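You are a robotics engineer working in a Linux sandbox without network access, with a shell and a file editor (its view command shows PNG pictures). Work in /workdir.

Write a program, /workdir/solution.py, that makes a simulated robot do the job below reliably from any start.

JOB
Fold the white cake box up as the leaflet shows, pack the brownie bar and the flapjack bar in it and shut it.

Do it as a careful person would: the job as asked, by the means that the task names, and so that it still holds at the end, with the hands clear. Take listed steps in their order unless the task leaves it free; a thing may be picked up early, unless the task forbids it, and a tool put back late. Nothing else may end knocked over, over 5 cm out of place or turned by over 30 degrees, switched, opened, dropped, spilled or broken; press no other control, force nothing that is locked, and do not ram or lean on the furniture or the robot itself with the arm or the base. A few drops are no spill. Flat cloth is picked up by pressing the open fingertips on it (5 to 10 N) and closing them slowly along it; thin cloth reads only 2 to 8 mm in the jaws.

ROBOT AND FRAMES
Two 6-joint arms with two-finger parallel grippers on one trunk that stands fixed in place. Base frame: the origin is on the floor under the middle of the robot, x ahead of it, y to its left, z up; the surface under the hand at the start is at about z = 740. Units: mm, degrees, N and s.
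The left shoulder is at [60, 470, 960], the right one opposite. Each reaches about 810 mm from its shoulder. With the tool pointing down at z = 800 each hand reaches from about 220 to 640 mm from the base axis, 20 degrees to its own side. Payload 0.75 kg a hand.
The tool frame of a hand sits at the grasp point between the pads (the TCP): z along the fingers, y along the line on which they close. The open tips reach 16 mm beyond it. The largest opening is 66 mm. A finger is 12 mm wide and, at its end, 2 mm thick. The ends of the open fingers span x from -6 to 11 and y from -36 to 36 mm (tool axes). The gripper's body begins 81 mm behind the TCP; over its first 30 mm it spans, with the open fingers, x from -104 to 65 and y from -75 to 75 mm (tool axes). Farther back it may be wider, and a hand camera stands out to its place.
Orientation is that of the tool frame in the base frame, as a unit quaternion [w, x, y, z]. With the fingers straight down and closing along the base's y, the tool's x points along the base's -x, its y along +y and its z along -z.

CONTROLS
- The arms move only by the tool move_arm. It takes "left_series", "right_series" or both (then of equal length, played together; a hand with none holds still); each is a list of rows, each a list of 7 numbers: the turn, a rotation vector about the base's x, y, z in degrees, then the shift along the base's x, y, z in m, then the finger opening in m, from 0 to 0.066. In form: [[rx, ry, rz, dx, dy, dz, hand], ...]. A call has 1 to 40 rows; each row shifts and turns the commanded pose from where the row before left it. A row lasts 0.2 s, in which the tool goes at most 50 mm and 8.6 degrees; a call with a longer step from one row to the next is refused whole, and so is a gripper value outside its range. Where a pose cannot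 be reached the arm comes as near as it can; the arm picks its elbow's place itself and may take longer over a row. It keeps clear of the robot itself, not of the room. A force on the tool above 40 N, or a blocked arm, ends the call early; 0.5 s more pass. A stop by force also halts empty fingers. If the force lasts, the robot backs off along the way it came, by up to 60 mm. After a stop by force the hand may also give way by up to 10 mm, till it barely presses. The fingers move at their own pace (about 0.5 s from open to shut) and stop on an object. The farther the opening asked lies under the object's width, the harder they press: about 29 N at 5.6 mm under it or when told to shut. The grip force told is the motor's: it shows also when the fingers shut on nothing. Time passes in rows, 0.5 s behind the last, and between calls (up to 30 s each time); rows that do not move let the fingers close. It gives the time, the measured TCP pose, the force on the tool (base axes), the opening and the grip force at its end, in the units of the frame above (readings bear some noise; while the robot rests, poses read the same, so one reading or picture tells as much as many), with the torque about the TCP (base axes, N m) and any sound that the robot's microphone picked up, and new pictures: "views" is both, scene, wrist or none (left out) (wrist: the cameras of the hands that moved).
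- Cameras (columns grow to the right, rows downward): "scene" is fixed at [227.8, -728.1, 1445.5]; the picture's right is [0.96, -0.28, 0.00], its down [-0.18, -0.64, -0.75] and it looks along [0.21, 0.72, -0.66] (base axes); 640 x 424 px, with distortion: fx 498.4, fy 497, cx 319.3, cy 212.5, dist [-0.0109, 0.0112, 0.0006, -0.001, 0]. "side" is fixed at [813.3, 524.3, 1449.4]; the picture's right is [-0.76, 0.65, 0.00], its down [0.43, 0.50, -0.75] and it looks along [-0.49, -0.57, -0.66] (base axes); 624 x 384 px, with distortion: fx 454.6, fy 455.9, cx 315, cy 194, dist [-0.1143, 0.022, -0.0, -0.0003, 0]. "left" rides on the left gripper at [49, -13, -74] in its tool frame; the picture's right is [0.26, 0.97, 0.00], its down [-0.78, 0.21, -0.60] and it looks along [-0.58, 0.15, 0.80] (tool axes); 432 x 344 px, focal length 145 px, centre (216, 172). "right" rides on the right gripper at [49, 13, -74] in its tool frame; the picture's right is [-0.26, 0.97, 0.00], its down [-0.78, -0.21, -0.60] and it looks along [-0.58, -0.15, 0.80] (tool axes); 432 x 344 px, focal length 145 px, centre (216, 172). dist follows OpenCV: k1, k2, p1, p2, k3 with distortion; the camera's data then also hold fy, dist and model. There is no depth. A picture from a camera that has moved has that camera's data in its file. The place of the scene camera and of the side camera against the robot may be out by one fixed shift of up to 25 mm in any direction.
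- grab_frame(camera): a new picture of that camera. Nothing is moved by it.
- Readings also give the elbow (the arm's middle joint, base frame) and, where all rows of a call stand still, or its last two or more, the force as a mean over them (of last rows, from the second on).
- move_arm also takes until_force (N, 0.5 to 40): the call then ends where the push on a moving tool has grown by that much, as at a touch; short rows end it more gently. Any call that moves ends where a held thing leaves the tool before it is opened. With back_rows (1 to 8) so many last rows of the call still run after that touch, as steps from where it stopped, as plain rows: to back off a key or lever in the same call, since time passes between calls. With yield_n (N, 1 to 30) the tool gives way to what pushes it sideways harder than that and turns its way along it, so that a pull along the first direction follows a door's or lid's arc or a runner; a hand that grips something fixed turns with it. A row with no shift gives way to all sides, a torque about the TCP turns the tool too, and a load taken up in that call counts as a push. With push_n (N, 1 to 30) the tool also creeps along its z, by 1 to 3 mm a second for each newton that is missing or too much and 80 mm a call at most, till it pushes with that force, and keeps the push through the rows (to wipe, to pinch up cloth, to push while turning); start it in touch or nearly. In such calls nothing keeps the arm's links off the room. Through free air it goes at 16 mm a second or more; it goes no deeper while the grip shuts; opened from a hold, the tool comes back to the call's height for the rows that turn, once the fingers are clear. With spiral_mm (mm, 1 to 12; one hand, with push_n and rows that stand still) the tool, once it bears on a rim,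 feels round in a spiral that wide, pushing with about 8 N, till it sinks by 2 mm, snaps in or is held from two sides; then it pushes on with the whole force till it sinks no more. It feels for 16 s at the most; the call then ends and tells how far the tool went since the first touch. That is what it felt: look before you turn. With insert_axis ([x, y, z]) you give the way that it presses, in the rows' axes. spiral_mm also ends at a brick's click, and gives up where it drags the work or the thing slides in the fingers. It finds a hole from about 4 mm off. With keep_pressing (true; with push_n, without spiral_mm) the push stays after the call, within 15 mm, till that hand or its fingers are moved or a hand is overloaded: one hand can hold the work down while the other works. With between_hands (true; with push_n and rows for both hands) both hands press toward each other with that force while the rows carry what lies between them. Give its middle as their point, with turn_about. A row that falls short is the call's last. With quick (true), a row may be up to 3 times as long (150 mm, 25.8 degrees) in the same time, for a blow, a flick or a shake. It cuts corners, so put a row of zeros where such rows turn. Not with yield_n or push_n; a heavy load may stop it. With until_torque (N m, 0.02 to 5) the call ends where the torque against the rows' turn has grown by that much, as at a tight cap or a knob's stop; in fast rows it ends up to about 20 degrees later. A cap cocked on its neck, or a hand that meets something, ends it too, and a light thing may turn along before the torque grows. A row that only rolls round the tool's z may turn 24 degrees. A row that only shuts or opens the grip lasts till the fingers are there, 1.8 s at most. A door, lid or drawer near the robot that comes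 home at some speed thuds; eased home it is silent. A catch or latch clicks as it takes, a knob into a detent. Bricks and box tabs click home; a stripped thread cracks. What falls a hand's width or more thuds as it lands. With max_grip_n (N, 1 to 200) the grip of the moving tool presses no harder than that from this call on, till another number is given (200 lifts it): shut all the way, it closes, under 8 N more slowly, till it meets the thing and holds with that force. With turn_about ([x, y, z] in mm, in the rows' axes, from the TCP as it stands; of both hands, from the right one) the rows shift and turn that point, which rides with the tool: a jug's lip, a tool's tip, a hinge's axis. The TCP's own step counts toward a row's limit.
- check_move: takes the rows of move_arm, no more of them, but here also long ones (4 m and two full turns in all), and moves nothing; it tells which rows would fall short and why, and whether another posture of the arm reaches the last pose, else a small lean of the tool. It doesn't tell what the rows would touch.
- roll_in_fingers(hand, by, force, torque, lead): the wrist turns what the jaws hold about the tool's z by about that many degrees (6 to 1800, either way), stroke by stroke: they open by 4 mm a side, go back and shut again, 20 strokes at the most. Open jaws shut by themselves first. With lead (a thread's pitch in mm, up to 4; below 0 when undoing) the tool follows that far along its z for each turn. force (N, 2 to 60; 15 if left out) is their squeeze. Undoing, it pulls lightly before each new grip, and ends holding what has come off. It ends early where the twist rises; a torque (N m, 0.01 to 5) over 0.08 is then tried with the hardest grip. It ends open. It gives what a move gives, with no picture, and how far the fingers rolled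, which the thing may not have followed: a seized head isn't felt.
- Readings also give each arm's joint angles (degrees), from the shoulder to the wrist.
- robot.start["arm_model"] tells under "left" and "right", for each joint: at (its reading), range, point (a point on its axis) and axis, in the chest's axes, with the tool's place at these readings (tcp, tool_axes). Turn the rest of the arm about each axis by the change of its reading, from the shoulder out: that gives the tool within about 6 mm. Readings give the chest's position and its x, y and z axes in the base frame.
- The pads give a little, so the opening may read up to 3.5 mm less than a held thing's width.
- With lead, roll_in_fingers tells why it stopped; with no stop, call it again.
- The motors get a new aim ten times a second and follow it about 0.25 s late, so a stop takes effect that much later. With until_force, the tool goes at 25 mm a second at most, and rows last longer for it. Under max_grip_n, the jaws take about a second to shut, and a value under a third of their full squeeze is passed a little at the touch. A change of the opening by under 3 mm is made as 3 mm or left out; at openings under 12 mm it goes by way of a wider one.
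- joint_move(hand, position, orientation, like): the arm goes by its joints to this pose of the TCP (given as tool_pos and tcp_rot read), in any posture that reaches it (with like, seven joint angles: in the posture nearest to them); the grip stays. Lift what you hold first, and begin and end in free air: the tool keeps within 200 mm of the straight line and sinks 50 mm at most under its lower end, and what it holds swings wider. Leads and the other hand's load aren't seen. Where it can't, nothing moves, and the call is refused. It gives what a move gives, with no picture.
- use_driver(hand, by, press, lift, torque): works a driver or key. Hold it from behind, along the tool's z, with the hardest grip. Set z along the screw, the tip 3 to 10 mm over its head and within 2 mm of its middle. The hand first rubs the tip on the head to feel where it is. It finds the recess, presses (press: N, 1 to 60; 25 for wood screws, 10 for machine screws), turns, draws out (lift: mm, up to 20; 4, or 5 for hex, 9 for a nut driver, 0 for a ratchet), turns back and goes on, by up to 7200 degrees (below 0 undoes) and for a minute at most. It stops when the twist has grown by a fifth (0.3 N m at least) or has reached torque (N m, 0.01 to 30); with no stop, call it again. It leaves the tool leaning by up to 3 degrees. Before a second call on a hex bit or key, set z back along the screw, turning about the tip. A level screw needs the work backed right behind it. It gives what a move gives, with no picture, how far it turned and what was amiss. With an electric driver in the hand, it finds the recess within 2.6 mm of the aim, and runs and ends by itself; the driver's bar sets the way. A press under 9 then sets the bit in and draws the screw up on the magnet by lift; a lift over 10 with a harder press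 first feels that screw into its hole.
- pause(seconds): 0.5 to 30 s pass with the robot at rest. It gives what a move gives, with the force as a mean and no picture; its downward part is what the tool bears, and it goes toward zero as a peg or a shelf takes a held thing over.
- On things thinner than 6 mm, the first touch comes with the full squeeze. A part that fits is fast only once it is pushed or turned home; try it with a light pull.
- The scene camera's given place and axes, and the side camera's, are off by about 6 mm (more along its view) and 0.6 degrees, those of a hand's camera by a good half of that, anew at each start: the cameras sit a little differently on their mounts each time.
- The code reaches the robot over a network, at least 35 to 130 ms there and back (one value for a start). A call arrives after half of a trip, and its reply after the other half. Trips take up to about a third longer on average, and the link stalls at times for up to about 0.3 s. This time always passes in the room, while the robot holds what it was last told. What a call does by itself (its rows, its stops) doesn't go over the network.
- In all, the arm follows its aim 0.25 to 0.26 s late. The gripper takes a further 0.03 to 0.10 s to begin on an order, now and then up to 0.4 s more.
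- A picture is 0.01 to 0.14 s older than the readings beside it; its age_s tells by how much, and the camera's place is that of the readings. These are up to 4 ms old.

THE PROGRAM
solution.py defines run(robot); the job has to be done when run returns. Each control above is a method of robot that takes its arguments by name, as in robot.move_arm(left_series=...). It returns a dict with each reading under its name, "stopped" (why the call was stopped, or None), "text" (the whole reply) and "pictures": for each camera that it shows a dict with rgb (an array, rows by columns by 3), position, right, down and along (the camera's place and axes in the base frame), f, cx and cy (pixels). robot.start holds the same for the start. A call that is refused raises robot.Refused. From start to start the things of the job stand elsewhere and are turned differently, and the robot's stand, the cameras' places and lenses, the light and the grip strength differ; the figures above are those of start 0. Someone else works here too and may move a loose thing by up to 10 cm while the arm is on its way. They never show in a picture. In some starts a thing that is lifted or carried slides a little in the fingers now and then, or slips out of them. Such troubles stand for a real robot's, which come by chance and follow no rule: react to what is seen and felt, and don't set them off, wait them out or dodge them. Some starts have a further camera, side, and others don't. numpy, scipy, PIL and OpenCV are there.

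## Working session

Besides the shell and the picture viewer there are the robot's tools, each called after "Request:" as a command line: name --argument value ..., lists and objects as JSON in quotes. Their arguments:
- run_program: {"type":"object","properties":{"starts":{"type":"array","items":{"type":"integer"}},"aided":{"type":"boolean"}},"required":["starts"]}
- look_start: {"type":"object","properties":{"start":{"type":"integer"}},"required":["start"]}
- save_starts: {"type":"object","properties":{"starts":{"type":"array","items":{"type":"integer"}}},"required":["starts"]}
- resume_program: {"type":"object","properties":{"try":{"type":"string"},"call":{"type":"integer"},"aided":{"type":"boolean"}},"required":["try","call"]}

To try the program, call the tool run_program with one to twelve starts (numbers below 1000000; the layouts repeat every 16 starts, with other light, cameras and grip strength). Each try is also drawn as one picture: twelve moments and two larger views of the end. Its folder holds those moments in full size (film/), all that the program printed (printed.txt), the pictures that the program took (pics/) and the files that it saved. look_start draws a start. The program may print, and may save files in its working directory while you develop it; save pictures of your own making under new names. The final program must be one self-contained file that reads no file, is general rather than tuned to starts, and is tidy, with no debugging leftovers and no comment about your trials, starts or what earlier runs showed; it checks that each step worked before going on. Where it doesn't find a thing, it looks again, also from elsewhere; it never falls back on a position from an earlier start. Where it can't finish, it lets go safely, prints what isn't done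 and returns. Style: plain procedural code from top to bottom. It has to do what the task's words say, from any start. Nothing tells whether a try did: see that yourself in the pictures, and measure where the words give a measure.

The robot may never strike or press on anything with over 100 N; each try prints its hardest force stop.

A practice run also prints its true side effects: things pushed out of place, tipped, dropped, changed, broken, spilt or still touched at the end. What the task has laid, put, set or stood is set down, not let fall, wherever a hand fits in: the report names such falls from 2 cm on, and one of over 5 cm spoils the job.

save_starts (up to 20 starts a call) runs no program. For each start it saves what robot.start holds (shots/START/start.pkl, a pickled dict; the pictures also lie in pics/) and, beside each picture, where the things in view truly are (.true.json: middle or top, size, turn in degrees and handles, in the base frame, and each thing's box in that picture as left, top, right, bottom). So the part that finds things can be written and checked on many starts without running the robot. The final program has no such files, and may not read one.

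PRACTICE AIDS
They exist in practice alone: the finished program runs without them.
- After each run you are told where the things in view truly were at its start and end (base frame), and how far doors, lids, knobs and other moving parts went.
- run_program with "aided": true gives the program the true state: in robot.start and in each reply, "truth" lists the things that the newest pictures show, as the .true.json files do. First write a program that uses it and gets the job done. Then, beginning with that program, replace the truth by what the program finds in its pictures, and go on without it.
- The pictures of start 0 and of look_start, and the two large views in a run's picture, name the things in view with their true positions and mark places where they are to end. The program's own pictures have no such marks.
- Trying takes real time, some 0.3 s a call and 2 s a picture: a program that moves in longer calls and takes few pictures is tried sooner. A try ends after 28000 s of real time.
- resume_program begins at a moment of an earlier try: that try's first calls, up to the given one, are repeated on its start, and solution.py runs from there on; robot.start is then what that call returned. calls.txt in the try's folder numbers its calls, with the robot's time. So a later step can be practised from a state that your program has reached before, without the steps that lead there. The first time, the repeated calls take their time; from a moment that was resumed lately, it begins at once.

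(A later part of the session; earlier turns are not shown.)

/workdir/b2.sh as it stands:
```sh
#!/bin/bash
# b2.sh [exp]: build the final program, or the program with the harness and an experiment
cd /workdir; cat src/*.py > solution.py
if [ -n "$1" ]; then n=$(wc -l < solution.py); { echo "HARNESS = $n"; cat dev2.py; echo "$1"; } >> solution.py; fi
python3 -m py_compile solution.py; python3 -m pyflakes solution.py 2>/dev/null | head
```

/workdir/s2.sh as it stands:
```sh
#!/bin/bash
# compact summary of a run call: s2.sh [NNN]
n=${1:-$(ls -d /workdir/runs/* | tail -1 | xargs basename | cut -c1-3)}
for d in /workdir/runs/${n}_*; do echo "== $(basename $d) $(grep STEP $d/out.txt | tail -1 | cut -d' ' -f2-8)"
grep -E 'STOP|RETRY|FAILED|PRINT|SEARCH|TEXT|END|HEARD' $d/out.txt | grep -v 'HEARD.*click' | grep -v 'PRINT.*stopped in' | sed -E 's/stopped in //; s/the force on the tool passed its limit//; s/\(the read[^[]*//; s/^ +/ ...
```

Request:
run_program --starts '[96,97,98,99,100,101,102,103]' --aided true

```text
start 96: the program ran to its end; ended at 1220 s after 649 calls; force stops 1, the hardest at 40 N; side effects: none; picture: runs/088_start96/film.png
truly, at the start (base frame, mm): white cake box middle [415.0, -59.0, 741.0], turned -161.0 degrees; brownie bar middle [340.0, 301.0, 749.0], turned -92.0 degrees; white cake box inside top [415.0, -60.0, 743.0], turned -161.0 degrees; flapjack bar middle [527.0, 154.0, 749.0], turned -102.0 degrees; white cake box right side middle [312.0, -94.0, 741.0], turned to -0.0 degrees (shut 90.0, open 0.0); white cake box right back ear middle [349.0, -200.0, 741.0], turned to 0.0 degrees (shut 90.0, open 0.0); white cake box back wall middle [452.0, -166.0, 741.0], turned to -0.0 degrees (shut 90.0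, open 0.0); white cake box right front ear middle [276.0, 13.0, 741.0], turned to -0.0 degrees (shut 90.0, open 0.0); white cake box front wall middle [378.0, 49.0, 741.0], turned to -0.0 degrees (shut 90.0, open 0.0); white cake box wall top middle [368.0, 77.0, 741.0], turned to -0.0 degrees (shut 90.0, open 0.0); white cake box left side middle [517.0, -23.0, 741.0], turned to -0.0 degrees (shut 90.0, open 0.0); white cake box right lid wing middle [396.0, -303.0, 741.0], turned to 0.0 degrees (shut 90.0, open 0.0); white cake box lid middle [487.0, -268.0, 741.0], turned to 0.0 degrees (shut 90.0, open 0.0); white cake box left back ear middle [553.0, -130.0, 741.0], turned to 0.0 degrees (shut 90.0, open 0.0); white cake box inner wall middle [358.0, 105.0, 741.0], turned to -0.0 degrees (shut 90.0, open 0.0); white cake box left front ear middle [480.0, 83.0, 741.0], turned to -0.0 degrees (shut 90.0, open 0.0)
truly, at the end (base frame, mm): white cake box middle [397.0, 101.0, 741.0], turned -179.0 degrees; white cake box inside top [397.0, 100.0, 743.0], turned -179.0 degrees; flapjack bar middle [398.0, 61.0, 752.0], turned -88.0 degrees; white cake box wall top middle [396.0, 185.0, 795.0], turned to 90.0 degrees (shut 90.0, open 0.0); white cake box right front ear middle [345.0, 184.0, 768.0], turned to 89.6 degrees (shut 90.0, open 0.0); white cake box front wall middle [396.0, 188.0, 768.0], turned to 89.5 degrees (shut 90.0, open 0.0); white cake box inner wall middle [396.0, 182.0, 768.0], turned to 90.4 degrees (shut 90.0, open 0.0); white cake box lid flap middle [396.0, 177.0, 773.0], turned to 86.2 degrees (shut 90.0, open 0.0); white cake box left front ear middle [448.0, 185.0, 767.0], turned to 89.6 degrees (shut 90.0, open 0.0); white cake box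 lid middle [397.0, 94.0, 794.0], turned to 92.3 degrees (shut 90.0, open 0.0); white cake box right lid wing middle [321.0, 97.0, 774.0], turned to 93.2 degrees (shut 90.0, open 0.0); white cake box right side middle [316.0, 101.0, 768.0], turned to 90.9 degrees (shut 90.0, open 0.0); white cake box left lid wing middle [471.0, 98.0, 774.0], turned to 99.8 degrees (shut 90.0, open 0.0); white cake box left side middle [478.0, 102.0, 768.0], turned to 91.3 degrees (shut 90.0, open 0.0); white cake box right back ear middle [346.0, 18.0, 768.0], turned to 90.1 degrees (shut 90.0, open 0.0); white cake box back wall middle [398.0, 14.0, 768.0], turned to 87.7 degrees (shut 90.0, open 0.0)
truly, parts that move: white cake box right side turns from 90 (shut) to 0 (open) degrees: -0 at the start, -0 to 154.4 on the way, 90.9 at the end; white cake box right back ear turns from 90 (shut) to 0 (open) degrees: 0 at the start, -57.4 to 157 on the way, 90.1 at the end; white cake box back wall turns from 90 (shut) to 0 (open) degrees: -0 at the start, -1 to 90.5 on the way, 87.7 at the end; white cake box right front ear turns from 90 (shut) to 0 (open) degrees: -0 at the start, -57.4 to 150.2 on the way, 89.6 at the end; white cake box front wall turns from 90 (shut) to 0 (open) degrees: -0 at the start, -0.1 to 90.5 on the way, 89.5 at the end; white cake box wall top turns from 90 (shut) to 0 (open) degrees: -0 at the start, -0 to 94.1 on the way, 90 at the end; white cake box left side turns from 90 (shut) to 0 (open) degrees: -0 at the start, -0 to 158.8 on the way, 91.3 at the end; white cake box right lid wing turns from 90 (shut) to 0 (open) degrees: 0 at the start, 0 to 156.8 on the way, 93.2 at the end

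start 97: the program ran to its end; ended at 1047 s after 565 calls; force stops 0; side effects: none; picture: runs/088_start97/film.png
truly, at the start (base frame, mm): white cake box middle [371.0, -75.0, 741.0], turned -154.0 degrees; brownie bar middle [486.0, 333.0, 749.0], turned 47.0 degrees; white cake box inside top [372.0, -77.0, 743.0], turned -154.0 degrees; flapjack bar middle [413.0, 185.0, 749.0], turned 79.0 degrees; white cake box right side middle [274.0, -122.0, 741.0], turned to -0.0 degrees (shut 90.0, open 0.0); white cake box left front ear middle [419.0, 73.0, 741.0], turned to -0.0 degrees (shut 90.0, open 0.0); white cake box back wall middle [420.0, -177.0, 741.0], turned to -0.0 degrees (shut 90.0, open 0.0); white cake box right back ear middle [323.0, -224.0, 741.0], turned to 0.0 degrees (shut 90.0, open 0.0); white cake box inner wall middle [296.0, 80.0, 741.0], turned to -0.0 degrees (shut 90.0, open 0.0); white cake box front wall middle [322.0, 27.0, 741.0], turned to -0.0 degrees (shut 90.0, open 0.0); white cake box right front ear middle [225.0, -21.0, 741.0], turned to -0.0 degrees (shut 90.0, open 0.0); white cake box wall top middle [309.0, 53.0, 741.0], turned to -0.0 degrees (shut 90.0, open 0.0); white cake box left side middle [468.0, -28.0, 741.0], turned to -0.0 degrees (shut 90.0, open 0.0); white cake box left back ear middle [517.0, -130.0, 741.0], turned to 0.0 degrees (shut 90.0, open 0.0); white cake box lid middle [467.0, -275.0, 741.0], turned to 0.0 degrees (shut 90.0, open 0.0); white cake box right lid wing middle [381.0, -320.0, 741.0], turned to 0.0 degrees (shut 90.0, open 0.0)
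truly, at the end (base frame, mm): white cake box middle [381.0, 95.0, 741.0], turned 179.0 degrees; brownie bar middle [385.0, 116.0, 752.0], turned 89.0 degrees; white cake box inside top [381.0, 94.0, 743.0], turned 179.0 degrees; flapjack bar middle [379.0, 53.0, 752.0], turned 88.0 degrees; white cake box wall top middle [382.0, 179.0, 795.0], turned to 89.1 degrees (shut 90.0, open 0.0); white cake box front wall middle [382.0, 182.0, 768.0], turned to 89.5 degrees (shut 90.0, open 0.0); white cake box inner wall middle [382.0, 175.0, 768.0], turned to 90.1 degrees (shut 90.0, open 0.0); white cake box lid flap middle [382.0, 171.0, 772.0], turned to 87.6 degrees (shut 90.0, open 0.0); white cake box left front ear middle [434.0, 178.0, 768.0], turned to 89.6 degrees (shut 90.0, open 0.0); white cake box lid middle [381.0, 89.0, 794.0], turned to 92.2 degrees (shut 90.0, open 0.0); white cake box right lid wing middle [305.0, 93.0, 774.0], turned to 93.6 degrees (shut 90.0, open 0.0); white cake box right side middle [299.0, 97.0, 768.0], turned to 89.9 degrees (shut 90.0, open 0.0); white cake box left lid wing middle [454.0, 91.0, 774.0], turned to 99.9 degrees (shut 90.0, open 0.0); white cake box left side middle [462.0, 94.0, 768.0], turned to 90.1 degrees (shut 90.0, open 0.0); white cake box right back ear middle [327.0, 13.0, 768.0], turned to 90.9 degrees (shut 90.0, open 0.0); white cake box back wall middle [379.0, 8.0, 768.0], turned to 87.9 degrees (shut 90.0, open 0.0)
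truly, parts that move: white cake box right side turns from 90 (shut) to 0 (open) degrees: -0 at the start, -0 to 156.8 on the way, 89.9 at the end; white cake box left front ear turns from 90 (shut) to 0 (open) degrees: -0 at the start, -72.3 to 153.7 on the way, 89.6 at the end; white cake box back wall turns from 90 (shut) to 0 (open) degrees: -0 at the start, -1.5 to 90.5 on the way, 87.9 at the end; white cake box right back ear turns from 90 (shut) to 0 (open) degrees: 0 at the start, -65.1 to 158.4 on the way, 90.9 at the end; white cake box inner wall turns from 90 (shut) to 0 (open) degrees: -0 at the start, -0 to 116.8 on the way, 90.1 at the end; white cake box front wall turns from 90 (shut) to 0 (open) degrees: -0 at the start, -0.1 to 90.5 on the way, 89.5 at the end; white cake box right front ear turns from 90 (shut) to 0 (open) degrees: -0 at the start, -65.2 to 148.7 on the way, 89.6 at the end; white cake box wall top turns from 90 (shut) to 0 (open) degrees: -0 at the start, -0.1 to 97.1 on the way, 89.1 at the end

start 98: the program ran to its end; ended at 1129 s after 611 calls; force stops 1, the hardest at 40 N; side effects: none; picture: runs/088_start98/film.png
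truly, at the start (base frame, mm): white cake box middle [419.0, -128.0, 741.0], turned -157.0 degrees; brownie bar middle [305.0, 115.0, 749.0], turned -108.0 degrees; white cake box inside top [419.0, -130.0, 743.0], turned -157.0 degrees; flapjack bar middle [523.0, 226.0, 749.0], turned -178.0 degrees; white cake box inner wall middle [351.0, 30.0, 741.0], turned to -0.0 degrees (shut 90.0, open 0.0); white cake box right side middle [319.0, -171.0, 741.0], turned to -0.0 degrees (shut 90.0, open 0.0); white cake box wall top middle [362.0, 3.0, 741.0], turned to -0.0 degrees (shut 90.0, open 0.0); white cake box right front ear middle [275.0, -67.0, 741.0], turned to -0.0 degrees (shut 90.0, open 0.0); white cake box front wall middle [374.0, -24.0, 741.0], turned to -0.0 degrees (shut 90.0, open 0.0); white cake box right back ear middle [364.0, -274.0, 741.0], turned to 0.0 degrees (shut 90.0, open 0.0); white cake box left front ear middle [474.0, 18.0, 741.0], turned to -0.0 degrees (shut 90.0, open 0.0); white cake box back wall middle [463.0, -232.0, 741.0], turned to -0.0 degrees (shut 90.0, open 0.0); white cake box left side middle [518.0, -86.0, 741.0], turned to -0.0 degrees (shut 90.0, open 0.0); white cake box right lid wing middle [417.0, -373.0, 741.0], turned to 0.0 degrees (shut 90.0, open 0.0); white cake box left back ear middle [562.0, -189.0, 741.0], turned to 0.0 degrees (shut 90.0, open 0.0); white cake box lid middle [506.0, -332.0, 741.0], turned to 0.0 degrees (shut 90.0, open 0.0)
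truly, at the end (base frame, mm): white cake box middle [385.0, 99.0, 741.0], turned -180.0 degrees; brownie bar middle [385.0, 123.0, 752.0], turned -90.0 degrees; white cake box inside top [385.0, 98.0, 743.0], turned -180.0 degrees; flapjack bar middle [382.0, 59.0, 752.0], turned -90.0 degrees; white cake box wall top middle [385.0, 183.0, 795.0], turned to 87.7 degrees (shut 90.0, open 0.0); white cake box right front ear middle [333.0, 183.0, 768.0], turned to 89.6 degrees (shut 90.0, open 0.0); white cake box front wall middle [385.0, 186.0, 768.0], turned to 89.5 degrees (shut 90.0, open 0.0); white cake box lid flap middle [385.0, 175.0, 776.0], turned to 88.6 degrees (shut 90.0, open 0.0); white cake box inner wall middle [385.0, 179.0, 769.0], turned to 91.6 degrees (shut 90.0, open 0.0); white cake box left front ear middle [438.0, 183.0, 768.0], turned to 89.6 degrees (shut 90.0, open 0.0); white cake box lid middle [385.0, 92.0, 796.0], turned to 91.0 degrees (shut 90.0, open 0.0); white cake box right lid wing middle [311.0, 96.0, 776.0], turned to 95.9 degrees (shut 90.0, open 0.0); white cake box right side middle [304.0, 99.0, 768.0], turned to 90.5 degrees (shut 90.0, open 0.0); white cake box left lid wing middle [460.0, 96.0, 776.0], turned to 97.9 degrees (shut 90.0, open 0.0); white cake box left side middle [467.0, 99.0, 768.0], turned to 89.4 degrees (shut 90.0, open 0.0); white cake box right back ear middle [334.0, 16.0, 768.0], turned to 90.8 degrees (shut 90.0, open 0.0)
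truly, parts that move: white cake box inner wall turns from 90 (shut) to 0 (open) degrees: -0 at the start, -0 to 113 on the way, 91.6 at the end; white cake box right side turns from 90 (shut) to 0 (open) degrees: -0 at the start, -0 to 157.1 on the way, 90.5 at the end; white cake box wall top turns from 90 (shut) to 0 (open) degrees: -0 at the start, -0 to 91.7 on the way, 87.7 at the end; white cake box right front ear turns from 90 (shut) to 0 (open) degrees: -0 at the start, -65.9 to 150.2 on the way, 89.6 at the end; white cake box front wall turns from 90 (shut) to 0 (open) degrees: -0 at the start, -0.1 to 90.5 on the way, 89.5 at the end; white cake box right back ear turns from 90 (shut) to 0 (open) degrees: 0 at the start, -65.9 to 159.2 on the way, 90.8 at the end; white cake box left front ear turns from 90 (shut) to 0 (open) degrees: -0 at the start, -63.6 to 150.3 on the way, 89.6 at the end; white cake box back wall turns from 90 (shut) to 0 (open) degrees: -0 at the start, -1.1 to 90.5 on the way, 87.8 at the end

start 99: the program ran to its end; ended at 1217 s after 637 calls; force stops 0; side effects: none; picture: runs/088_start99/film.png
truly, at the start (base frame, mm): white cake box middle [361.0, -89.0, 741.0], turned -163.0 degrees; brownie bar middle [331.0, 212.0, 749.0], turned 78.0 degrees; white cake box inside top [361.0, -90.0, 743.0], turned -163.0 degrees; flapjack bar middle [466.0, 150.0, 749.0], turned 61.0 degrees; white cake box back wall middle [393.0, -197.0, 741.0], turned to -0.0 degrees (shut 90.0, open 0.0); white cake box right back ear middle [290.0, -228.0, 741.0], turned to 0.0 degrees (shut 90.0, open 0.0); white cake box left back ear middle [497.0, -166.0, 741.0], turned to 0.0 degrees (shut 90.0, open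 0.0); white cake box lid middle [424.0, -301.0, 741.0], turned to 0.0 degrees (shut 90.0, open 0.0); white cake box right side middle [257.0, -120.0, 741.0], turned to -0.0 degrees (shut 90.0, open 0.0); white cake box left side middle [464.0, -58.0, 741.0], turned to -0.0 degrees (shut 90.0, open 0.0); white cake box inner wall middle [311.0, 77.0, 741.0], turned to -0.0 degrees (shut 90.0, open 0.0); white cake box right lid wing middle [332.0, -332.0, 741.0], turned to 0.0 degrees (shut 90.0, open 0.0); white cake box wall top middle [320.0, 48.0, 741.0], turned to -0.0 degrees (shut 90.0, open 0.0); white cake box left lid wing middle [519.0, -276.0, 741.0], turned to 0.0 degrees (shut 90.0, open 0.0); white cake box front wall middle [328.0, 20.0, 741.0], turned to -0.0 degrees (shut 90.0, open 0.0); white cake box left front ear middle [432.0, 50.0, 741.0], turned to -0.0 degrees (shut 90.0, open 0.0)
truly, at the end (base frame, mm): white cake box middle [396.0, 100.0, 741.0], turned 180.0 degrees; brownie bar middle [398.0, 123.0, 752.0], turned 90.0 degrees; white cake box inside top [396.0, 99.0, 743.0], turned 180.0 degrees; flapjack bar middle [396.0, 57.0, 752.0], turned 90.0 degrees; white cake box wall top middle [396.0, 184.0, 795.0], turned to 84.6 degrees (shut 90.0, open 0.0); white cake box right front ear middle [344.0, 184.0, 768.0], turned to 89.6 degrees (shut 90.0, open 0.0); white cake box front wall middle [396.0, 187.0, 768.0], turned to 89.5 degrees (shut 90.0, open 0.0); white cake box inner wall middle [396.0, 180.0, 769.0], turned to 95.2 degrees (shut 90.0, open 0.0); white cake box lid flap middle [396.0, 176.0, 773.0], turned to 87.3 degrees (shut 90.0, open 0.0); white cake box left front ear middle [449.0, 183.0, 768.0], turned to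 89.6 degrees (shut 90.0, open 0.0); white cake box lid middle [396.0, 93.0, 795.0], turned to 91.9 degrees (shut 90.0, open 0.0); white cake box right lid wing middle [320.0, 97.0, 774.0], turned to 92.3 degrees (shut 90.0, open 0.0); white cake box right side middle [314.0, 101.0, 768.0], turned to 90.1 degrees (shut 90.0, open 0.0); white cake box left lid wing middle [470.0, 96.0, 774.0], turned to 98.3 degrees (shut 90.0, open 0.0); white cake box left side middle [478.0, 100.0, 768.0], turned to 89.2 degrees (shut 90.0, open 0.0); white cake box right back ear middle [343.0, 18.0, 768.0], turned to 90.6 degrees (shut 90.0, open 0.0)
truly, parts that move: white cake box back wall turns from 90 (shut) to 0 (open) degrees: -0 at the start, -0.4 to 90.5 on the way, 87.8 at the end; white cake box right back ear turns from 90 (shut) to 0 (open) degrees: 0 at the start, -65.8 to 157.9 on the way, 90.6 at the end; white cake box left back ear turns from 90 (shut) to 0 (open) degrees: 0 at the start, -58.9 to 157.9 on the way, 91.4 at the end; white cake box lid turns from 90 (shut) to 0 (open) degrees: 0 at the start, -0.1 to 91.9 on the way, 91.9 at the end; white cake box right side turns from 90 (shut) to 0 (open) degrees: -0 at the start, -0 to 157 on the way, 90.1 at the end; white cake box left side turns from 90 (shut) to 0 (open) degrees: -0 at the start, -0 to 155.1 on the way, 89.2 at the end; white cake box inner wall turns from 90 (shut) to 0 (open) degrees: -0 at the start, -0 to 119.8 on the way, 95.2 at the end; white cake box right lid wing turns from 90 (shut) to 0 (open) degrees: 0 at the start, 0 to 155.4 on the way, 92.3 at the end

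start 100: the program ran to its end; ended at 1149 s after 604 calls; force stops 0; side effects: none; picture: runs/088_start100/film.png
truly, at the start (base frame, mm): white cake box middle [449.0, -41.0, 741.0], turned 150.0 degrees; brownie bar middle [270.0, 239.0, 749.0], turned -120.0 degrees; white cake box inside top [448.0, -42.0, 743.0], turned 150.0 degrees; flapjack bar middle [476.0, 199.0, 749.0], turned 111.0 degrees; white cake box right front ear middle [412.0, 111.0, 741.0], turned to -0.0 degrees (shut 90.0, open 0.0); white cake box right back ear middle [300.0, -84.0, 741.0], turned to 0.0 degrees (shut 90.0, open 0.0); white cake box right lid wing middle [253.0, -187.0, 741.0], turned to 0.0 degrees (shut 90.0, open 0.0); white cake box back wall middle [393.0, -139.0, 741.0], turned to -0.0 degrees (shut 90.0, open 0.0); white cake box right side middle [356.0, 13.0, 741.0], turned to -0.0 degrees (shut 90.0, open 0.0); white cake box lid middle [339.0, -233.0, 741.0], turned to 0.0 degrees (shut 90.0, open 0.0); white cake box inner wall middle [535.0, 109.0, 741.0], turned to -0.0 degrees (shut 90.0, open 0.0); white cake box wall top middle [521.0, 83.0, 741.0], turned to -0.0 degrees (shut 90.0, open 0.0); white cake box front wall middle [506.0, 58.0, 741.0], turned to -0.0 degrees (shut 90.0, open 0.0); white cake box lid flap middle [288.0, -322.0, 741.0], turned to 0.0 degrees (shut 90.0, open 0.0); white cake box left back ear middle [487.0, -192.0, 741.0], turned to 0.0 degrees (shut 90.0, open 0.0); white cake box left lid wing middle [422.0, -284.0, 741.0], turned to 0.0 degrees (shut 90.0, open 0.0)
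truly, at the end (base frame, mm): white cake box middle [397.0, 100.0, 741.0], turned -179.0 degrees; brownie bar middle [397.0, 122.0, 752.0], turned -88.0 degrees; flapjack bar middle [400.0, 60.0, 752.0], turned 92.0 degrees; white cake box wall top middle [395.0, 183.0, 795.0], turned to 87.9 degrees (shut 90.0, open 0.0); white cake box right front ear middle [343.0, 182.0, 768.0], turned to 89.6 degrees (shut 90.0, open 0.0); white cake box front wall middle [395.0, 187.0, 768.0], turned to 89.5 degrees (shut 90.0, open 0.0); white cake box lid flap middle [395.0, 175.0, 775.0], turned to 88.2 degrees (shut 90.0, open 0.0); white cake box inner wall middle [395.0, 179.0, 769.0], turned to 91.3 degrees (shut 90.0, open 0.0); white cake box left front ear middle [447.0, 184.0, 767.0], turned to 89.6 degrees (shut 90.0, open 0.0); white cake box lid middle [397.0, 93.0, 796.0], turned to 91.4 degrees (shut 90.0, open 0.0); white cake box right lid wing middle [320.0, 95.0, 775.0], turned to 92.1 degrees (shut 90.0, open 0.0); white cake box right side middle [315.0, 98.0, 768.0], turned to 89.9 degrees (shut 90.0, open 0.0); white cake box left lid wing middle [470.0, 98.0, 776.0], turned to 100.4 degrees (shut 90.0, open 0.0); white cake box left side middle [477.0, 101.0, 768.0], turned to 91.3 degrees (shut 90.0, open 0.0); white cake box right back ear middle [346.0, 16.0, 768.0], turned to 90.0 degrees (shut 90.0, open 0.0); white cake box back wall middle [398.0, 12.0, 768.0], turned to 87.6 degrees (shut 90.0, open 0.0)
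truly, parts that move: white cake box right front ear turns from 90 (shut) to 0 (open) degrees: -0 at the start, -54.5 to 150.6 on the way, 89.6 at the end; white cake box right back ear turns from 90 (shut) to 0 (open) degrees: 0 at the start, -54.4 to 158.5 on the way, 90 at the end; white cake box right lid wing turns from 90 (shut) to 0 (open) degrees: 0 at the start, 0 to 155.1 on the way, 92.1 at the end; white cake box back wall turns from 90 (shut) to 0 (open) degrees: -0 at the start, -0.5 to 90.5 on the way, 87.6 at the end; white cake box right side turns from 90 (shut) to 0 (open) degrees: -0 at the start, -0 to 153.6 on the way, 89.9 at the end; white cake box lid turns from 90 (shut) to 0 (open) degrees: 0 at the start, -0.1 to 91.4 on the way, 91.4 at the end; white cake box inner wall turns from 90 (shut) to 0 (open) degrees: -0 at the start, -0 to 110.3 on the way, 91.3 at the end; white cake box wall top turns from 90 (shut) to 0 (open) degrees: -0 at the start, -0.1 to 94.7 on the way, 87.9 at the end

start 101: the program ran to its end; ended at 1161 s after 626 calls; force stops 2, the hardest at 46 N; side effects: none; picture: runs/088_start101/film.png
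truly, at the start (base frame, mm): white cake box middle [409.0, -111.0, 741.0], turned -175.0 degrees; brownie bar middle [314.0, 228.0, 749.0], turned 164.0 degrees; white cake box inside top [410.0, -112.0, 743.0], turned -175.0 degrees; flapjack bar middle [477.0, 253.0, 749.0], turned 139.0 degrees; white cake box right side middle [302.0, -120.0, 741.0], turned to -0.0 degrees (shut 90.0, open 0.0); white cake box right front ear middle [292.0, -7.0, 741.0], turned to -0.0 degrees (shut 90.0, open 0.0); white cake box front wall middle [400.0, 2.0, 741.0], turned to -0.0 degrees (shut 90.0, open 0.0); white cake box right back ear middle [311.0, -232.0, 741.0], turned to 0.0 degrees (shut 90.0, open 0.0); white cake box back wall middle [419.0, -223.0, 741.0], turned to -0.0 degrees (shut 90.0, open 0.0); white cake box wall top middle [397.0, 32.0, 741.0], turned to -0.0 degrees (shut 90.0, open 0.0); white cake box inner wall middle [395.0, 61.0, 741.0], turned to -0.0 degrees (shut 90.0, open 0.0); white cake box left side middle [517.0, -101.0, 741.0], turned to -0.0 degrees (shut 90.0, open 0.0); white cake box left front ear middle [508.0, 11.0, 741.0], turned to -0.0 degrees (shut 90.0, open 0.0); white cake box left back ear middle [527.0, -214.0, 741.0], turned to 0.0 degrees (shut 90.0, open 0.0); white cake box right lid wing middle [331.0, -343.0, 741.0], turned to 0.0 degrees (shut 90.0, open 0.0); white cake box lid middle [428.0, -331.0, 741.0], turned to 0.0 degrees (shut 90.0, open 0.0)
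truly, at the end (base frame, mm): white cake box middle [392.0, 98.0, 741.0], turned 179.0 degrees; brownie bar middle [393.0, 117.0, 752.0], turned -90.0 degrees; white cake box wall top middle [393.0, 182.0, 795.0], turned to 82.0 degrees (shut 90.0, open 0.0); white cake box front wall middle [393.0, 185.0, 768.0], turned to 89.6 degrees (shut 90.0, open 0.0); white cake box inner wall middle [393.0, 178.0, 769.0], turned to 98.0 degrees (shut 90.0, open 0.0); white cake box lid flap middle [393.0, 174.0, 773.0], turned to 86.8 degrees (shut 90.0, open 0.0); white cake box left front ear middle [445.0, 181.0, 767.0], turned to 89.6 degrees (shut 90.0, open 0.0); white cake box lid middle [392.0, 91.0, 795.0], turned to 92.1 degrees (shut 90.0, open 0.0); white cake box right lid wing middle [316.0, 95.0, 774.0], turned to 92.3 degrees (shut 90.0, open 0.0); white cake box right side middle [311.0, 99.0, 768.0], turned to 90.4 degrees (shut 90.0, open 0.0); white cake box left lid wing middle [465.0, 94.0, 775.0], turned to 100.7 degrees (shut 90.0, open 0.0); white cake box left side middle [473.0, 97.0, 768.0], turned to 91.3 degrees (shut 90.0, open 0.0); white cake box right back ear middle [339.0, 15.0, 768.0], turned to 89.5 degrees (shut 90.0, open 0.0); white cake box back wall middle [391.0, 10.0, 768.0], turned to 87.6 degrees (shut 90.0, open 0.0); white cake box left back ear middle [443.0, 14.0, 767.0], turned to 89.5 degrees (shut 90.0, open 0.0)
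truly, parts that move: white cake box right side turns from 90 (shut) to 0 (open) degrees: -0 at the start, -0 to 158.4 on the way, 90.4 at the end; white cake box right front ear turns from 90 (shut) to 0 (open) degrees: -0 at the start, -70.2 to 146.6 on the way, 89.6 at the end; white cake box front wall turns from 90 (shut) to 0 (open) degrees: -0 at the start, -0.1 to 90.5 on the way, 89.6 at the end; white cake box right back ear turns from 90 (shut) to 0 (open) degrees: 0 at the start, -70.2 to 158.6 on the way, 89.5 at the end; white cake box back wall turns from 90 (shut) to 0 (open) degrees: -0 at the start, -1.3 to 90.5 on the way, 87.6 at the end; white cake box wall top turns from 90 (shut) to 0 (open) degrees: -0 at the start, -0 to 98.2 on the way, 82 at the end; white cake box inner wall turns from 90 (shut) to 0 (open) degrees: -0 at the start, -0 to 112.3 on the way, 98 at the end; white cake box left side turns from 90 (shut) to 0 (open) degrees: -0 at the start, -0 to 159.7 on the way, 91.3 at the end

start 102: the program ran to its end; ended at 1208 s after 628 calls; force stops 1, the hardest at 40 N; side effects: none; picture: runs/088_start102/film.png
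truly, at the start (base frame, mm): white cake box middle [420.0, -283.0, 741.0], turned 141.0 degrees; brownie bar middle [363.0, 2.0, 749.0], turned -88.0 degrees; white cake box inside top [419.0, -285.0, 743.0], turned 141.0 degrees; flapjack bar middle [526.0, -28.0, 749.0], turned 71.0 degrees; white cake box back wall middle [349.0, -372.0, 741.0], turned to -0.0 degrees (shut 90.0, open 0.0); white cake box right back ear middle [265.0, -304.0, 741.0], turned to 0.0 degrees (shut 90.0, open 0.0); white cake box right side middle [335.0, -216.0, 741.0], turned to -0.0 degrees (shut 90.0, open 0.0); white cake box left back ear middle [433.0, -439.0, 741.0], turned to 0.0 degrees (shut 90.0, open 0.0); white cake box lid middle [281.0, -456.0, 741.0], turned to 0.0 degrees (shut 90.0, open 0.0); white cake box left side middle [504.0, -351.0, 741.0], turned to -0.0 degrees (shut 90.0, open 0.0); white cake box right lid wing middle [203.0, -398.0, 741.0], turned to 0.0 degrees (shut 90.0, open 0.0); leaflet middle [505.0, -550.0, 873.0], turned -132.0 degrees; white cake box left lid wing middle [355.0, -520.0, 741.0], turned to 0.0 degrees (shut 90.0, open 0.0); white cake box front wall middle [490.0, -195.0, 741.0], turned to -0.0 degrees (shut 90.0, open 0.0); white cake box right front ear middle [406.0, -128.0, 741.0], turned to -0.0 degrees (shut 90.0, open 0.0); white cake box wall top middle [509.0, -172.0, 741.0], turned to -0.0 degrees (shut 90.0, open 0.0)
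truly, at the end (base frame, mm): white cake box middle [407.0, 84.0, 741.0], turned 179.0 degrees; brownie bar middle [409.0, 109.0, 752.0], turned -92.0 degrees; white cake box inside top [407.0, 82.0, 743.0], turned 179.0 degrees; flapjack bar middle [405.0, 45.0, 752.0], turned 88.0 degrees; white cake box wall top middle [409.0, 168.0, 794.0], turned to 92.4 degrees (shut 90.0, open 0.0); white cake box front wall middle [409.0, 171.0, 768.0], turned to 89.5 degrees (shut 90.0, open 0.0); white cake box inner wall middle [408.0, 164.0, 768.0], turned to 87.6 degrees (shut 90.0, open 0.0); white cake box lid flap middle [408.0, 160.0, 772.0], turned to 86.6 degrees (shut 90.0, open 0.0); white cake box left front ear middle [460.0, 166.0, 767.0], turned to 89.6 degrees (shut 90.0, open 0.0); leaflet middle [505.0, -550.0, 873.0], turned -132.0 degrees; white cake box right side middle [325.0, 86.0, 768.0], turned to 90.3 degrees (shut 90.0, open 0.0); white cake box right lid wing middle [331.0, 82.0, 774.0], turned to 94.2 degrees (shut 90.0, open 0.0); white cake box lid middle [407.0, 77.0, 794.0], turned to 92.4 degrees (shut 90.0, open 0.0); white cake box left lid wing middle [480.0, 79.0, 774.0], turned to 99.2 degrees (shut 90.0, open 0.0); white cake box left side middle [488.0, 82.0, 768.0], turned to 91.3 degrees (shut 90.0, open 0.0); white cake box right back ear middle [353.0, 2.0, 768.0], turned to 89.9 degrees (shut 90.0, open 0.0)
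truly, parts that move: white cake box back wall turns from 90 (shut) to 0 (open) degrees: -0 at the start, -1.2 to 90.5 on the way, 87.7 at the end; white cake box right back ear turns from 90 (shut) to 0 (open) degrees: 0 at the start, -69.1 to 154.9 on the way, 89.9 at the end; white cake box right side turns from 90 (shut) to 0 (open) degrees: -0 at the start, -0 to 158 on the way, 90.3 at the end; white cake box left back ear turns from 90 (shut) to 0 (open) degrees: 0 at the start, -70.1 to 160.1 on the way, 89.9 at the end; white cake box lid turns from 90 (shut) to 0 (open) degrees: 0 at the start, 0 to 92.4 on the way, 92.4 at the end; white cake box left side turns from 90 (shut) to 0 (open) degrees: -0 at the start, -0 to 158.4 on the way, 91.3 at the end; white cake box right lid wing turns from 90 (shut) to 0 (open) degrees: 0 at the start, 0 to 158.5 on the way, 94.2 at the end; white cake box left lid wing turns from 90 (shut) to 0 (open) degrees: 0 at the start, 0 to 166.8 on the way, 99.2 at the end

start 103: the program ran to its end; ended at 1224 s after 637 calls; force stops 0; side effects: none; picture: runs/088_start103/film.png
truly, at the start (base frame, mm): white cake box middle [342.0, -123.0, 741.0], turned -152.0 degrees; brownie bar middle [281.0, 207.0, 749.0], turned -78.0 degrees; white cake box inside top [343.0, -125.0, 743.0], turned -152.0 degrees; flapjack bar middle [452.0, 204.0, 749.0], turned 167.0 degrees; white cake box left front ear middle [386.0, 27.0, 741.0], turned to -0.0 degrees (shut 90.0, open 0.0); white cake box inner wall middle [262.0, 30.0, 741.0], turned to -0.0 degrees (shut 90.0, open 0.0); white cake box wall top middle [276.0, 4.0, 741.0], turned to -0.0 degrees (shut 90.0, open 0.0); white cake box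 front wall middle [289.0, -23.0, 741.0], turned to -0.0 degrees (shut 90.0, open 0.0); white cake box right side middle [246.0, -173.0, 741.0], turned to -0.0 degrees (shut 90.0, open 0.0); white cake box back wall middle [394.0, -223.0, 741.0], turned to -0.0 degrees (shut 90.0, open 0.0); white cake box left side middle [438.0, -73.0, 741.0], turned to -0.0 degrees (shut 90.0, open 0.0); white cake box right back ear middle [298.0, -273.0, 741.0], turned to 0.0 degrees (shut 90.0, open 0.0); white cake box right front ear middle [194.0, -73.0, 741.0], turned to -0.0 degrees (shut 90.0, open 0.0); white cake box left back ear middle [490.0, -173.0, 741.0], turned to 0.0 degrees (shut 90.0, open 0.0); white cake box lid middle [444.0, -319.0, 741.0], turned to 0.0 degrees (shut 90.0, open 0.0); white cake box right lid wing middle [359.0, -367.0, 741.0], turned to 0.0 degrees (shut 90.0, open 0.0)
truly, at the end (base frame, mm): white cake box middle [387.0, 101.0, 741.0], turned -180.0 degrees; brownie bar middle [389.0, 118.0, 752.0], turned -89.0 degrees; white cake box inside top [387.0, 99.0, 743.0], turned -180.0 degrees; flapjack bar middle [386.0, 56.0, 752.0], turned 90.0 degrees; white cake box wall top middle [386.0, 184.0, 794.0], turned to 93.4 degrees (shut 90.0, open 0.0); white cake box right front ear middle [334.0, 184.0, 768.0], turned to 89.6 degrees (shut 90.0, open 0.0); white cake box front wall middle [386.0, 188.0, 768.0], turned to 89.5 degrees (shut 90.0, open 0.0); white cake box inner wall middle [386.0, 181.0, 768.0], turned to 86.8 degrees (shut 90.0, open 0.0); white cake box lid flap middle [386.0, 176.0, 772.0], turned to 86.4 degrees (shut 90.0, open 0.0); white cake box left front ear middle [438.0, 184.0, 767.0], turned to 89.6 degrees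 (shut 90.0, open 0.0); white cake box lid middle [387.0, 94.0, 794.0], turned to 92.3 degrees (shut 90.0, open 0.0); white cake box right lid wing middle [311.0, 97.0, 774.0], turned to 94.3 degrees (shut 90.0, open 0.0); white cake box right side middle [305.0, 100.0, 768.0], turned to 89.7 degrees (shut 90.0, open 0.0); white cake box left lid wing middle [461.0, 97.0, 774.0], turned to 97.5 degrees (shut 90.0, open 0.0); white cake box left side middle [468.0, 101.0, 768.0], turned to 91.3 degrees (shut 90.0, open 0.0); white cake box right back ear middle [335.0, 18.0, 768.0], turned to 91.0 degrees (shut 90.0, open 0.0)
truly, parts that move: white cake box left front ear turns from 90 (shut) to 0 (open) degrees: -0 at the start, -73.2 to 151 on the way, 89.6 at the end; white cake box inner wall turns from 90 (shut) to 0 (open) degrees: -0 at the start, -0 to 111.2 on the way, 86.8 at the end; white cake box wall top turns from 90 (shut) to 0 (open) degrees: -0 at the start, -0.1 to 94 on the way, 93.4 at the end; white cake box front wall turns from 90 (shut) to 0 (open) degrees: -0 at the start, -0.1 to 90.6 on the way, 89.5 at the end; white cake box right side turns from 90 (shut) to 0 (open) degrees: -0 at the start, -0 to 156.5 on the way, 89.7 at the end; white cake box back wall turns from 90 (shut) to 0 (open) degrees: -0 at the start, -1.4 to 90.6 on the way, 87.7 at the end; white cake box left side turns from 90 (shut) to 0 (open) degrees: -0 at the start, -0 to 159.3 on the way, 91.3 at the end; white cake box right back ear turns from 90 (shut) to 0 (open) degrees: 0 at the start, -64.2 to 160.4 on the way, 91 at the end
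```

```bash
cd /workdir; ./s2.sh
```

```text
== 088_start100 29 shut ok call 604 t=1147 cpu=3
RETRY bring_blank 1
RETRY lift_flap RW 1
RETRY lift_flap RW 2
END RS=90 LS=91 RFE=90 LFE=90 RBE=90 LBE=89 FW=90 WT=88 IW=91 BW=88 LID=91 RW=92 LW=100 LF=88 [ 0. 22. 12.] [  2. -40.  12.]
== 088_start101 29 shut ok call 626 t=1160 cpu=3
RETRY lift_flap RS 1
RETRY lift_flap RW 1
STOP 352 lift_flap:1042 row 6 (right hand):  at 46 N [-2.  0. -1.] [-2. -2. -0.]
SEARCH [393.   98.    0.3] -> [393.   94.    0.3]
RETRY lift_flap RW 2
RETRY lift_flap RW 3
RETRY lift_flap RW 4
STOP 410 lift_flap:1042 row 3 (right hand):  at 40 N [-3.  0. -2.] [-6. -4. -1.]
SEARCH [400.6 103.8   0.8] -> [400.6  99.8   0.8]
RETRY lift_flap LW 1
END RS=90 LS=91 RFE=90 LFE=90 RBE=90 LBE=90 FW=90 WT=82 IW=98 BW=88 LID=92 RW=92 LW=101 LF=87 [ 1. 19. 12.] [ -2. -42.  12.]
== 088_start102 29 shut ok call 628 t=1207 cpu=3
RETRY bring_blank 1
RETRY bring_blank 2
STOP 165 lift_flap:1042 row 3 (right hand):  at 40 N [ 2.  1. -0.] [-16. -13.   1.]
SEARCH [394.4 -72.1  -1.5] -> [390.4 -76.1  -1.5]
RETRY lift_flap LS 1
END RS=90 LS=91 RFE=90 LFE=90 RBE=90 LBE=90 FW=90 WT=92 IW=88 BW=37 LID=92 RW=94 LW=99 LF=87 [ 2. 25. 12.] [ -1. -39.  12.]
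== 088_start103 29 shut ok call 637 t=1222 cpu=3
RETRY bring_blank 1
STOP 199 fold_ear:1124 row 11 (right hand): the held thing left the tool; the commanded pose is now the mea [ 2. -0.  4.] [ 0. -1. -1.]
SEARCH [ 393.  -103.1   -0. ] -> [389.  -91.1  -1.2]
RETRY fold_ear -1 -1 1
STOP 223 fold_ear:1124 row 10 (right hand): the held thing left the tool; the commanded pose is now the mea [2. 0. 3.] [2. 3. 0.]
SEARCH [388.4 -90.3  -1.1] -> [388.4 -82.3  -1.1]
RETRY fold_ear -1 -1 2
END RS=90 LS=91 RFE=90 LFE=90 RBE=91 LBE=90 FW=90 WT=93 IW=87 BW=42 LID=92 RW=94 LW=98 LF=86 [ 2. 17. 12.] [ -1. -45.  12.]
== 088_start96 29 shut ok call 649 t=1219 cpu=3
RETRY bring_blank 1
STOP 247 lift_flap:1044 row 3 (left hand):  at 40 N [ 2. -4.  4.] [-5. -4.  3.]
SEARCH [391.8 -16.3   1.1] -> [391.8 -20.3   1.1]
RETRY lift_flap IW 1
RETRY lift_flap RW 1
RETRY lift_flap RW 2
RETRY lift_flap RW 3
RETRY lift_flap RW 4
RETRY lift_flap RW 5
END RS=91 LS=91 RFE=90 LFE=90 RBE=90 LBE=91 FW=90 WT=90 IW=90 BW=88 LID=92 RW=93 LW=100 LF=86 [ 1. 23. 12.] [  0. -40.  12.]
== 088_start97 29 shut ok call 565 t=1046 cpu=3
RETRY bring_blank 1
END RS=90 LS=90 RFE=90 LFE=90 RBE=91 LBE=95 FW=90 WT=89 IW=90 BW=88 LID=92 RW=94 LW=100 LF=88 [ 4. 21. 12.] [ -1. -42.  12.]
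== 088_start98 29 shut ok call 611 t=1127 cpu=3
RETRY bring_blank 1
STOP 369 lift_flap:1042 row 3 (right hand):  at 40 N [ 0. -2.  0.] [-4. -3.  1.]
SEARCH [391.2 100.    0.8] -> [391.2  96.    0.8]
RETRY lift_flap LW 1
PRINT Cut short: the box isn't where it was
SEARCH [393.3  94.5  -0.2] -> [393.3  98.5  -0.2]
RETRY stand_lid 1
END RS=90 LS=89 RFE=90 LFE=90 RBE=91 LBE=95 FW=90 WT=88 IW=92 BW=42 LID=91 RW=96 LW=98 LF=89 [ 0. 24. 12.] [ -3. -40.  12.]
== 088_start99 29 shut ok call 637 t=1215 cpu=3
RETRY bring_blank 1
PRINT Cut short: the box isn't where it was
SEARCH [390.8  99.7  -0.6] -> [390.8  99.7  -0.6]
RETRY stand_lid 1
PRINT Cut short: the box isn't where it was
SEARCH [390.8  99.7  -0.6] -> [390.8  99.7  -0.6]
RETRY stand_lid 2
PRINT Cut short: the box isn't where it was
SEARCH [389.1  98.9  -0.1] -> [389.1  98.9  -0.1]
RETRY pack brownie 22 1
END RS=90 LS=89 RFE=90 LFE=90 RBE=91 LBE=93 FW=90 WT=85 IW=95 BW=41 LID=92 RW=92 LW=98 LF=87 [ 2. 23. 12.] [  0. -43.  12.]
```

```bash
cd /workdir && sed -n '1124p;1042p;1044p' solution.py; sed -n '/STEP 18/,/STEP 19/p' runs/088_start96/out.txt | cut -c1-130; sed -n '/STEP 18/,/STEP 19/p' runs/088_start101/out.txt | grep -v "PRINT\|SEARCH" | cut -c1-130; sed -n '/STEP 25/,/STEP 27/p' runs/088_start99/out.txt | grep -v " bar \|plan" | cut -c1-150; sed -n '/STEP 9/,/STEP 10/p' runs/088_start103/out.txt | grep -v "PRINT\|SEARCH" | cut -c1-150
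```

```text
    move(**{hand: [pinch(0)] * 5}, free=False, max_grip_n=9)
    move(**{hand: [fingers(angle, 3, wide - 4, 4), fingers(angle, 10, wide)]}, step=8, free=False, max_grip_n=200)
    move(**{hand: beyond}, step=6, free=False)
STEP 18 move_on LID ok call 363 t=714 cpu=1 peak 21 l move_on:1289>place_box:1279>shift_box:1253>take_front:1245>settle:287 | 
  #368 located [391.5  99.    0.7] dbox [ 3.5 -0.   0.3] bare 0.000 | 
  RETRY lift_flap RW 1
  #381 located [390.7  99.4   0.7] dbox [4.3 0.6 0.3] bare 0.000 | 
  RETRY lift_flap RW 2
  #393 located [391.7  99.4   1.7] dbox [4.3 0.6 0.3] bare 0.000 | 
  RETRY lift_flap RW 3
  #405 located [390.9  98.5   1.6] dbox [4.1 0.5 0.4] bare 0.000 | 
  RETRY lift_flap RW 4
  #416 located [392.8 100.    1.8] dbox [4.2 0.  0.2] bare 0.000 | 
  RETRY lift_flap RW 5
  #427 located [398.7 101.7   2.6] dbox [3.3 0.3 0.4] bare 0.000 | 
STEP 19 lift_flap RW ok call 435 t=817 cpu=2 peak 34 r lift_flap:1042 | RW=18
STEP 18 move_on LID ok call 332 t=661 cpu=1 peak 14 l move_on:1289>place_box:1279>shift_box:1255 | 
  #337 located [393.8  97.8   0.2] dbox [-9.8 -0.8 -0.2] bare 0.000 | 
  RETRY lift_flap RW 1
  #349 located [393.   98.    0.3] dbox [-10.    0.   -0.3] bare 0.000 | 
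  STOP 352 lift_flap:1042 stopped in row 6 (right hand): the force on the tool passed its limit at 46 N (the readings are [-2.  0.
  RETRY lift_flap RW 2
  #366 located [392.8  97.9  -0.1] dbox [-9.8  0.1  0.1] bare 0.000 | 
  RETRY lift_flap RW 3
  #380 located [397.7 100.5   0.4] dbox [-9.7 -0.5 -0.4] bare 0.000 | 
  RETRY lift_flap RW 4
  #391 located [398.3 101.8   0.4] dbox [-9.3 -0.8 -0.4] bare 0.000 | RW=4
STEP 19 lift_flap RW ok call 398 t=755 cpu=3 peak 38 r lift_flap:1042 | RW=18
STEP 25 fold_flap LF ok call 479 t=936 cpu=1 peak 23 l fold_flap:1089>fold_over:1072>dwell:268 | 
  #485 located [390.4 101.4  -0.4] dbox [ 5.6 -1.4  0.4] bare 0.006 BW 1/0 LID -1/1 | 
  PRINT Cut short: the box isn't where it was
  #495 grip back_off:1457 0.00 17.90
  SEARCH [390.8  99.7  -0.6] -> [390.8  99.7  -0.6]
  RETRY stand_lid 1
  #504 located [389.7 101.6  -0.3] dbox [ 6.3 -1.6  0.3] bare 0.006 BW 1/0 LID -1/1 | 
  PRINT Cut short: the box isn't where it was
  #514 grip back_off:1457 0.00 16.20
  SEARCH [390.8  99.7  -0.6] -> [390.8  99.7  -0.6]
  RETRY stand_lid 2
  #523 located [389.7 101.1  -0.4] dbox [ 6.3 -1.1  0.4] bare 0.004 BW 1/0 LID -0/1 | 
  #528 located [390.9  99.8  -0.6] dbox [5.1 0.2 0.6] bare 0.138 | 
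  #531 grip take_front:1247 8.50 22.20
  #544 located [388.6  99.1   0.1] dbox [ 7.4 -2.1 -0.1] bare 0.103 BW 31/0 LID 22/9 | WT=84 IW=95 LID=9
STEP 26 stand_lid ok call 545 t=1051 cpu=8 peak 22 r stand_lid:1346 | 
  PRINT Cut short: the box isn't where it was
  SEARCH [389.1  98.9  -0.1] -> [389.1  98.9  -0.1]
  RETRY pack brownie 22 1
  #562 located [388.7  99.1   0. ] dbox [ 7.3 -2.1 -0. ] bare 0.080 | 
  #569 grip carry_bar:881 41.50 2.00
STEP 27 pack brownie 22 ok call 579 t=1100 cpu=2 peak 18 l pack:1367>carry_bar:884>set_down:849>settle:287 | BW=41
STEP 9 fold_ear 1 -1 ok call 192 t=425 cpu=1 peak 24 l fold_ear:1118>travel:320 | LS=90 LBE=94
  #196 located [ 393.  -103.1   -0. ] dbox [-2.   2.1  0. ] bare 0.010 | 
  STOP 199 fold_ear:1124 stopped in row 11 (right hand): the held thing left the tool; the commanded pose is now the mea [ 2. -0.  4.] [ 0. -1. -1.]
  #201 grip back_off:1457 0.00 16.50
  RETRY fold_ear -1 -1 1
  #212 located [386.5 -87.8  -0.7] dbox [-1.5  2.8  0.7] bare 0.033 | RS=86 RBE=88
  #220 located [388.4 -90.3  -1.1] dbox [-2.4  2.3  0.1] bare 0.037 | 
  STOP 223 fold_ear:1124 stopped in row 10 (right hand): the held thing left the tool; the commanded pose is now the mea [2. 0. 3.] [2. 3. 0.]
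  #225 grip back_off:1457 0.00 17.90
  RETRY fold_ear -1 -1 2
  #236 located [386.3 -78.3  -1. ] dbox [-2.3  2.3 -0. ] bare 0.034 | RBE=92
  #245 located [388.2 -80.6  -1.3] dbox [-2.2  2.6  0.3] bare 0.034 | 
  #251 ear RBE 95/96
STEP 10 fold_ear -1 -1 ok call 252 t=535 cpu=4 peak 23 l fold_ear:1123 | RS=89 RBE=96
```

```bash
cd /workdir && ./b2.sh "def run(robot):
    trace('lift_flap', views='wrist'); G['ATTEMPTS']=3; go(robot, ('088_start96', 18), last=19)"
```

```text
(no output)
```

Request:
resume_program --try "088_start96" --call 363 --aided true

```text
start 96: the program ran to its end; ended at 739 s after 22 calls; force stops 1, the hardest at 40 N; side effects: none; picture: runs/089_start96/film.png
truly, at the start (base frame, mm): white cake box middle [415.0, -59.0, 741.0], turned -161.0 degrees; brownie bar middle [340.0, 301.0, 749.0], turned -92.0 degrees; white cake box inside top [415.0, -60.0, 743.0], turned -161.0 degrees; flapjack bar middle [527.0, 154.0, 749.0], turned -102.0 degrees; white cake box right side middle [312.0, -94.0, 741.0], turned to -0.0 degrees (shut 90.0, open 0.0); white cake box right back ear middle [349.0, -200.0, 741.0], turned to 0.0 degrees (shut 90.0, open 0.0); white cake box back wall middle [452.0, -166.0, 741.0], turned to -0.0 degrees (shut 90.0, open 0.0); white cake box right front ear middle [276.0, 13.0, 741.0], turned to -0.0 degrees (shut 90.0, open 0.0); white cake box front wall middle [378.0, 49.0, 741.0], turned to -0.0 degrees (shut 90.0, open 0.0); white cake box wall top middle [368.0, 77.0, 741.0], turned to -0.0 degrees (shut 90.0, open 0.0); white cake box left side middle [517.0, -23.0, 741.0], turned to -0.0 degrees (shut 90.0, open 0.0); white cake box right lid wing middle [396.0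, -303.0, 741.0], turned to 0.0 degrees (shut 90.0, open 0.0); white cake box lid middle [487.0, -268.0, 741.0], turned to 0.0 degrees (shut 90.0, open 0.0); white cake box left back ear middle [553.0, -130.0, 741.0], turned to 0.0 degrees (shut 90.0, open 0.0); white cake box inner wall middle [358.0, 105.0, 741.0], turned to -0.0 degrees (shut 90.0, open 0.0); white cake box left front ear middle [480.0, 83.0, 741.0], turned to -0.0 degrees (shut 90.0, open 0.0)
truly, at the end (base frame, mm): white cake box middle [396.0, 99.0, 742.0], turned -179.0 degrees; brownie bar middle [340.0, 301.0, 749.0], turned -92.0 degrees; white cake box inside top [396.0, 97.0, 743.0], turned -179.0 degrees; flapjack bar middle [464.0, 315.0, 749.0], turned -89.0 degrees; white cake box right lid wing middle [302.0, -127.0, 748.0], turned to 18.6 degrees (shut 90.0, open 0.0); white cake box lid middle [399.0, -122.0, 741.0], turned to 0.0 degrees (shut 90.0, open 0.0); white cake box lid flap middle [400.0, -226.0, 742.0], turned to 0.1 degrees (shut 90.0, open 0.0); white cake box right back ear middle [346.0, 13.0, 767.0], turned to 86.2 degrees (shut 90.0, open 0.0); white cake box back wall middle [398.0, -14.0, 742.0], turned to -0.0 degrees (shut 90.0, open 0.0); white cake box left lid wing middle [496.0, -125.0, 742.0], turned to 0.1 degrees (shut 90.0, open 0.0); white cake box wall top middle [395.0, 183.0, 794.0], turned to 90.8 degrees (shut 90.0, open 0.0); white cake box left back ear middle [449.0, 17.0, 767.0], turned to 91.2 degrees (shut 90.0, open 0.0); white cake box right front ear middle [344.0, 182.0, 767.0], turned to 89.6 degrees (shut 90.0, open 0.0); white cake box front wall middle [395.0, 186.0, 768.0], turned to 89.5 degrees (shut 90.0, open 0.0); white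 cake box inner wall middle [395.0, 179.0, 768.0], turned to 88.4 degrees (shut 90.0, open 0.0); white cake box right side middle [315.0, 98.0, 768.0], turned to 91.3 degrees (shut 90.0, open 0.0)
truly, parts that move: white cake box right side turns from 90 (shut) to 0 (open) degrees: -0 at the start, -0 to 154.4 on the way, 91.3 at the end; white cake box right back ear turns from 90 (shut) to 0 (open) degrees: 0 at the start, -57.4 to 157 on the way, 86.2 at the end; white cake box back wall turns from 90 (shut) to 0 (open) degrees: -0 at the start, -1 to 0.2 on the way, -0 at the end; white cake box right front ear turns from 90 (shut) to 0 (open) degrees: -0 at the start, -57.4 to 150.2 on the way, 89.6 at the end; white cake box front wall turns from 90 (shut) to 0 (open) degrees: -0 at the start, -0.1 to 90.5 on the way, 89.5 at the end; white cake box wall top turns from 90 (shut) to 0 (open) degrees: -0 at the start, -0 to 94.1 on the way, 90.8 at the end; white cake box left side turns from 90 (shut) to 0 (open) degrees: -0 at the start, -0 to 158.8 on the way, 91.4 at the end; white cake box right lid wing turns from 90 (shut) to 0 (open) degrees: 0 at the start, 0 to 44.2 on the way, 18.6 at the end
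```

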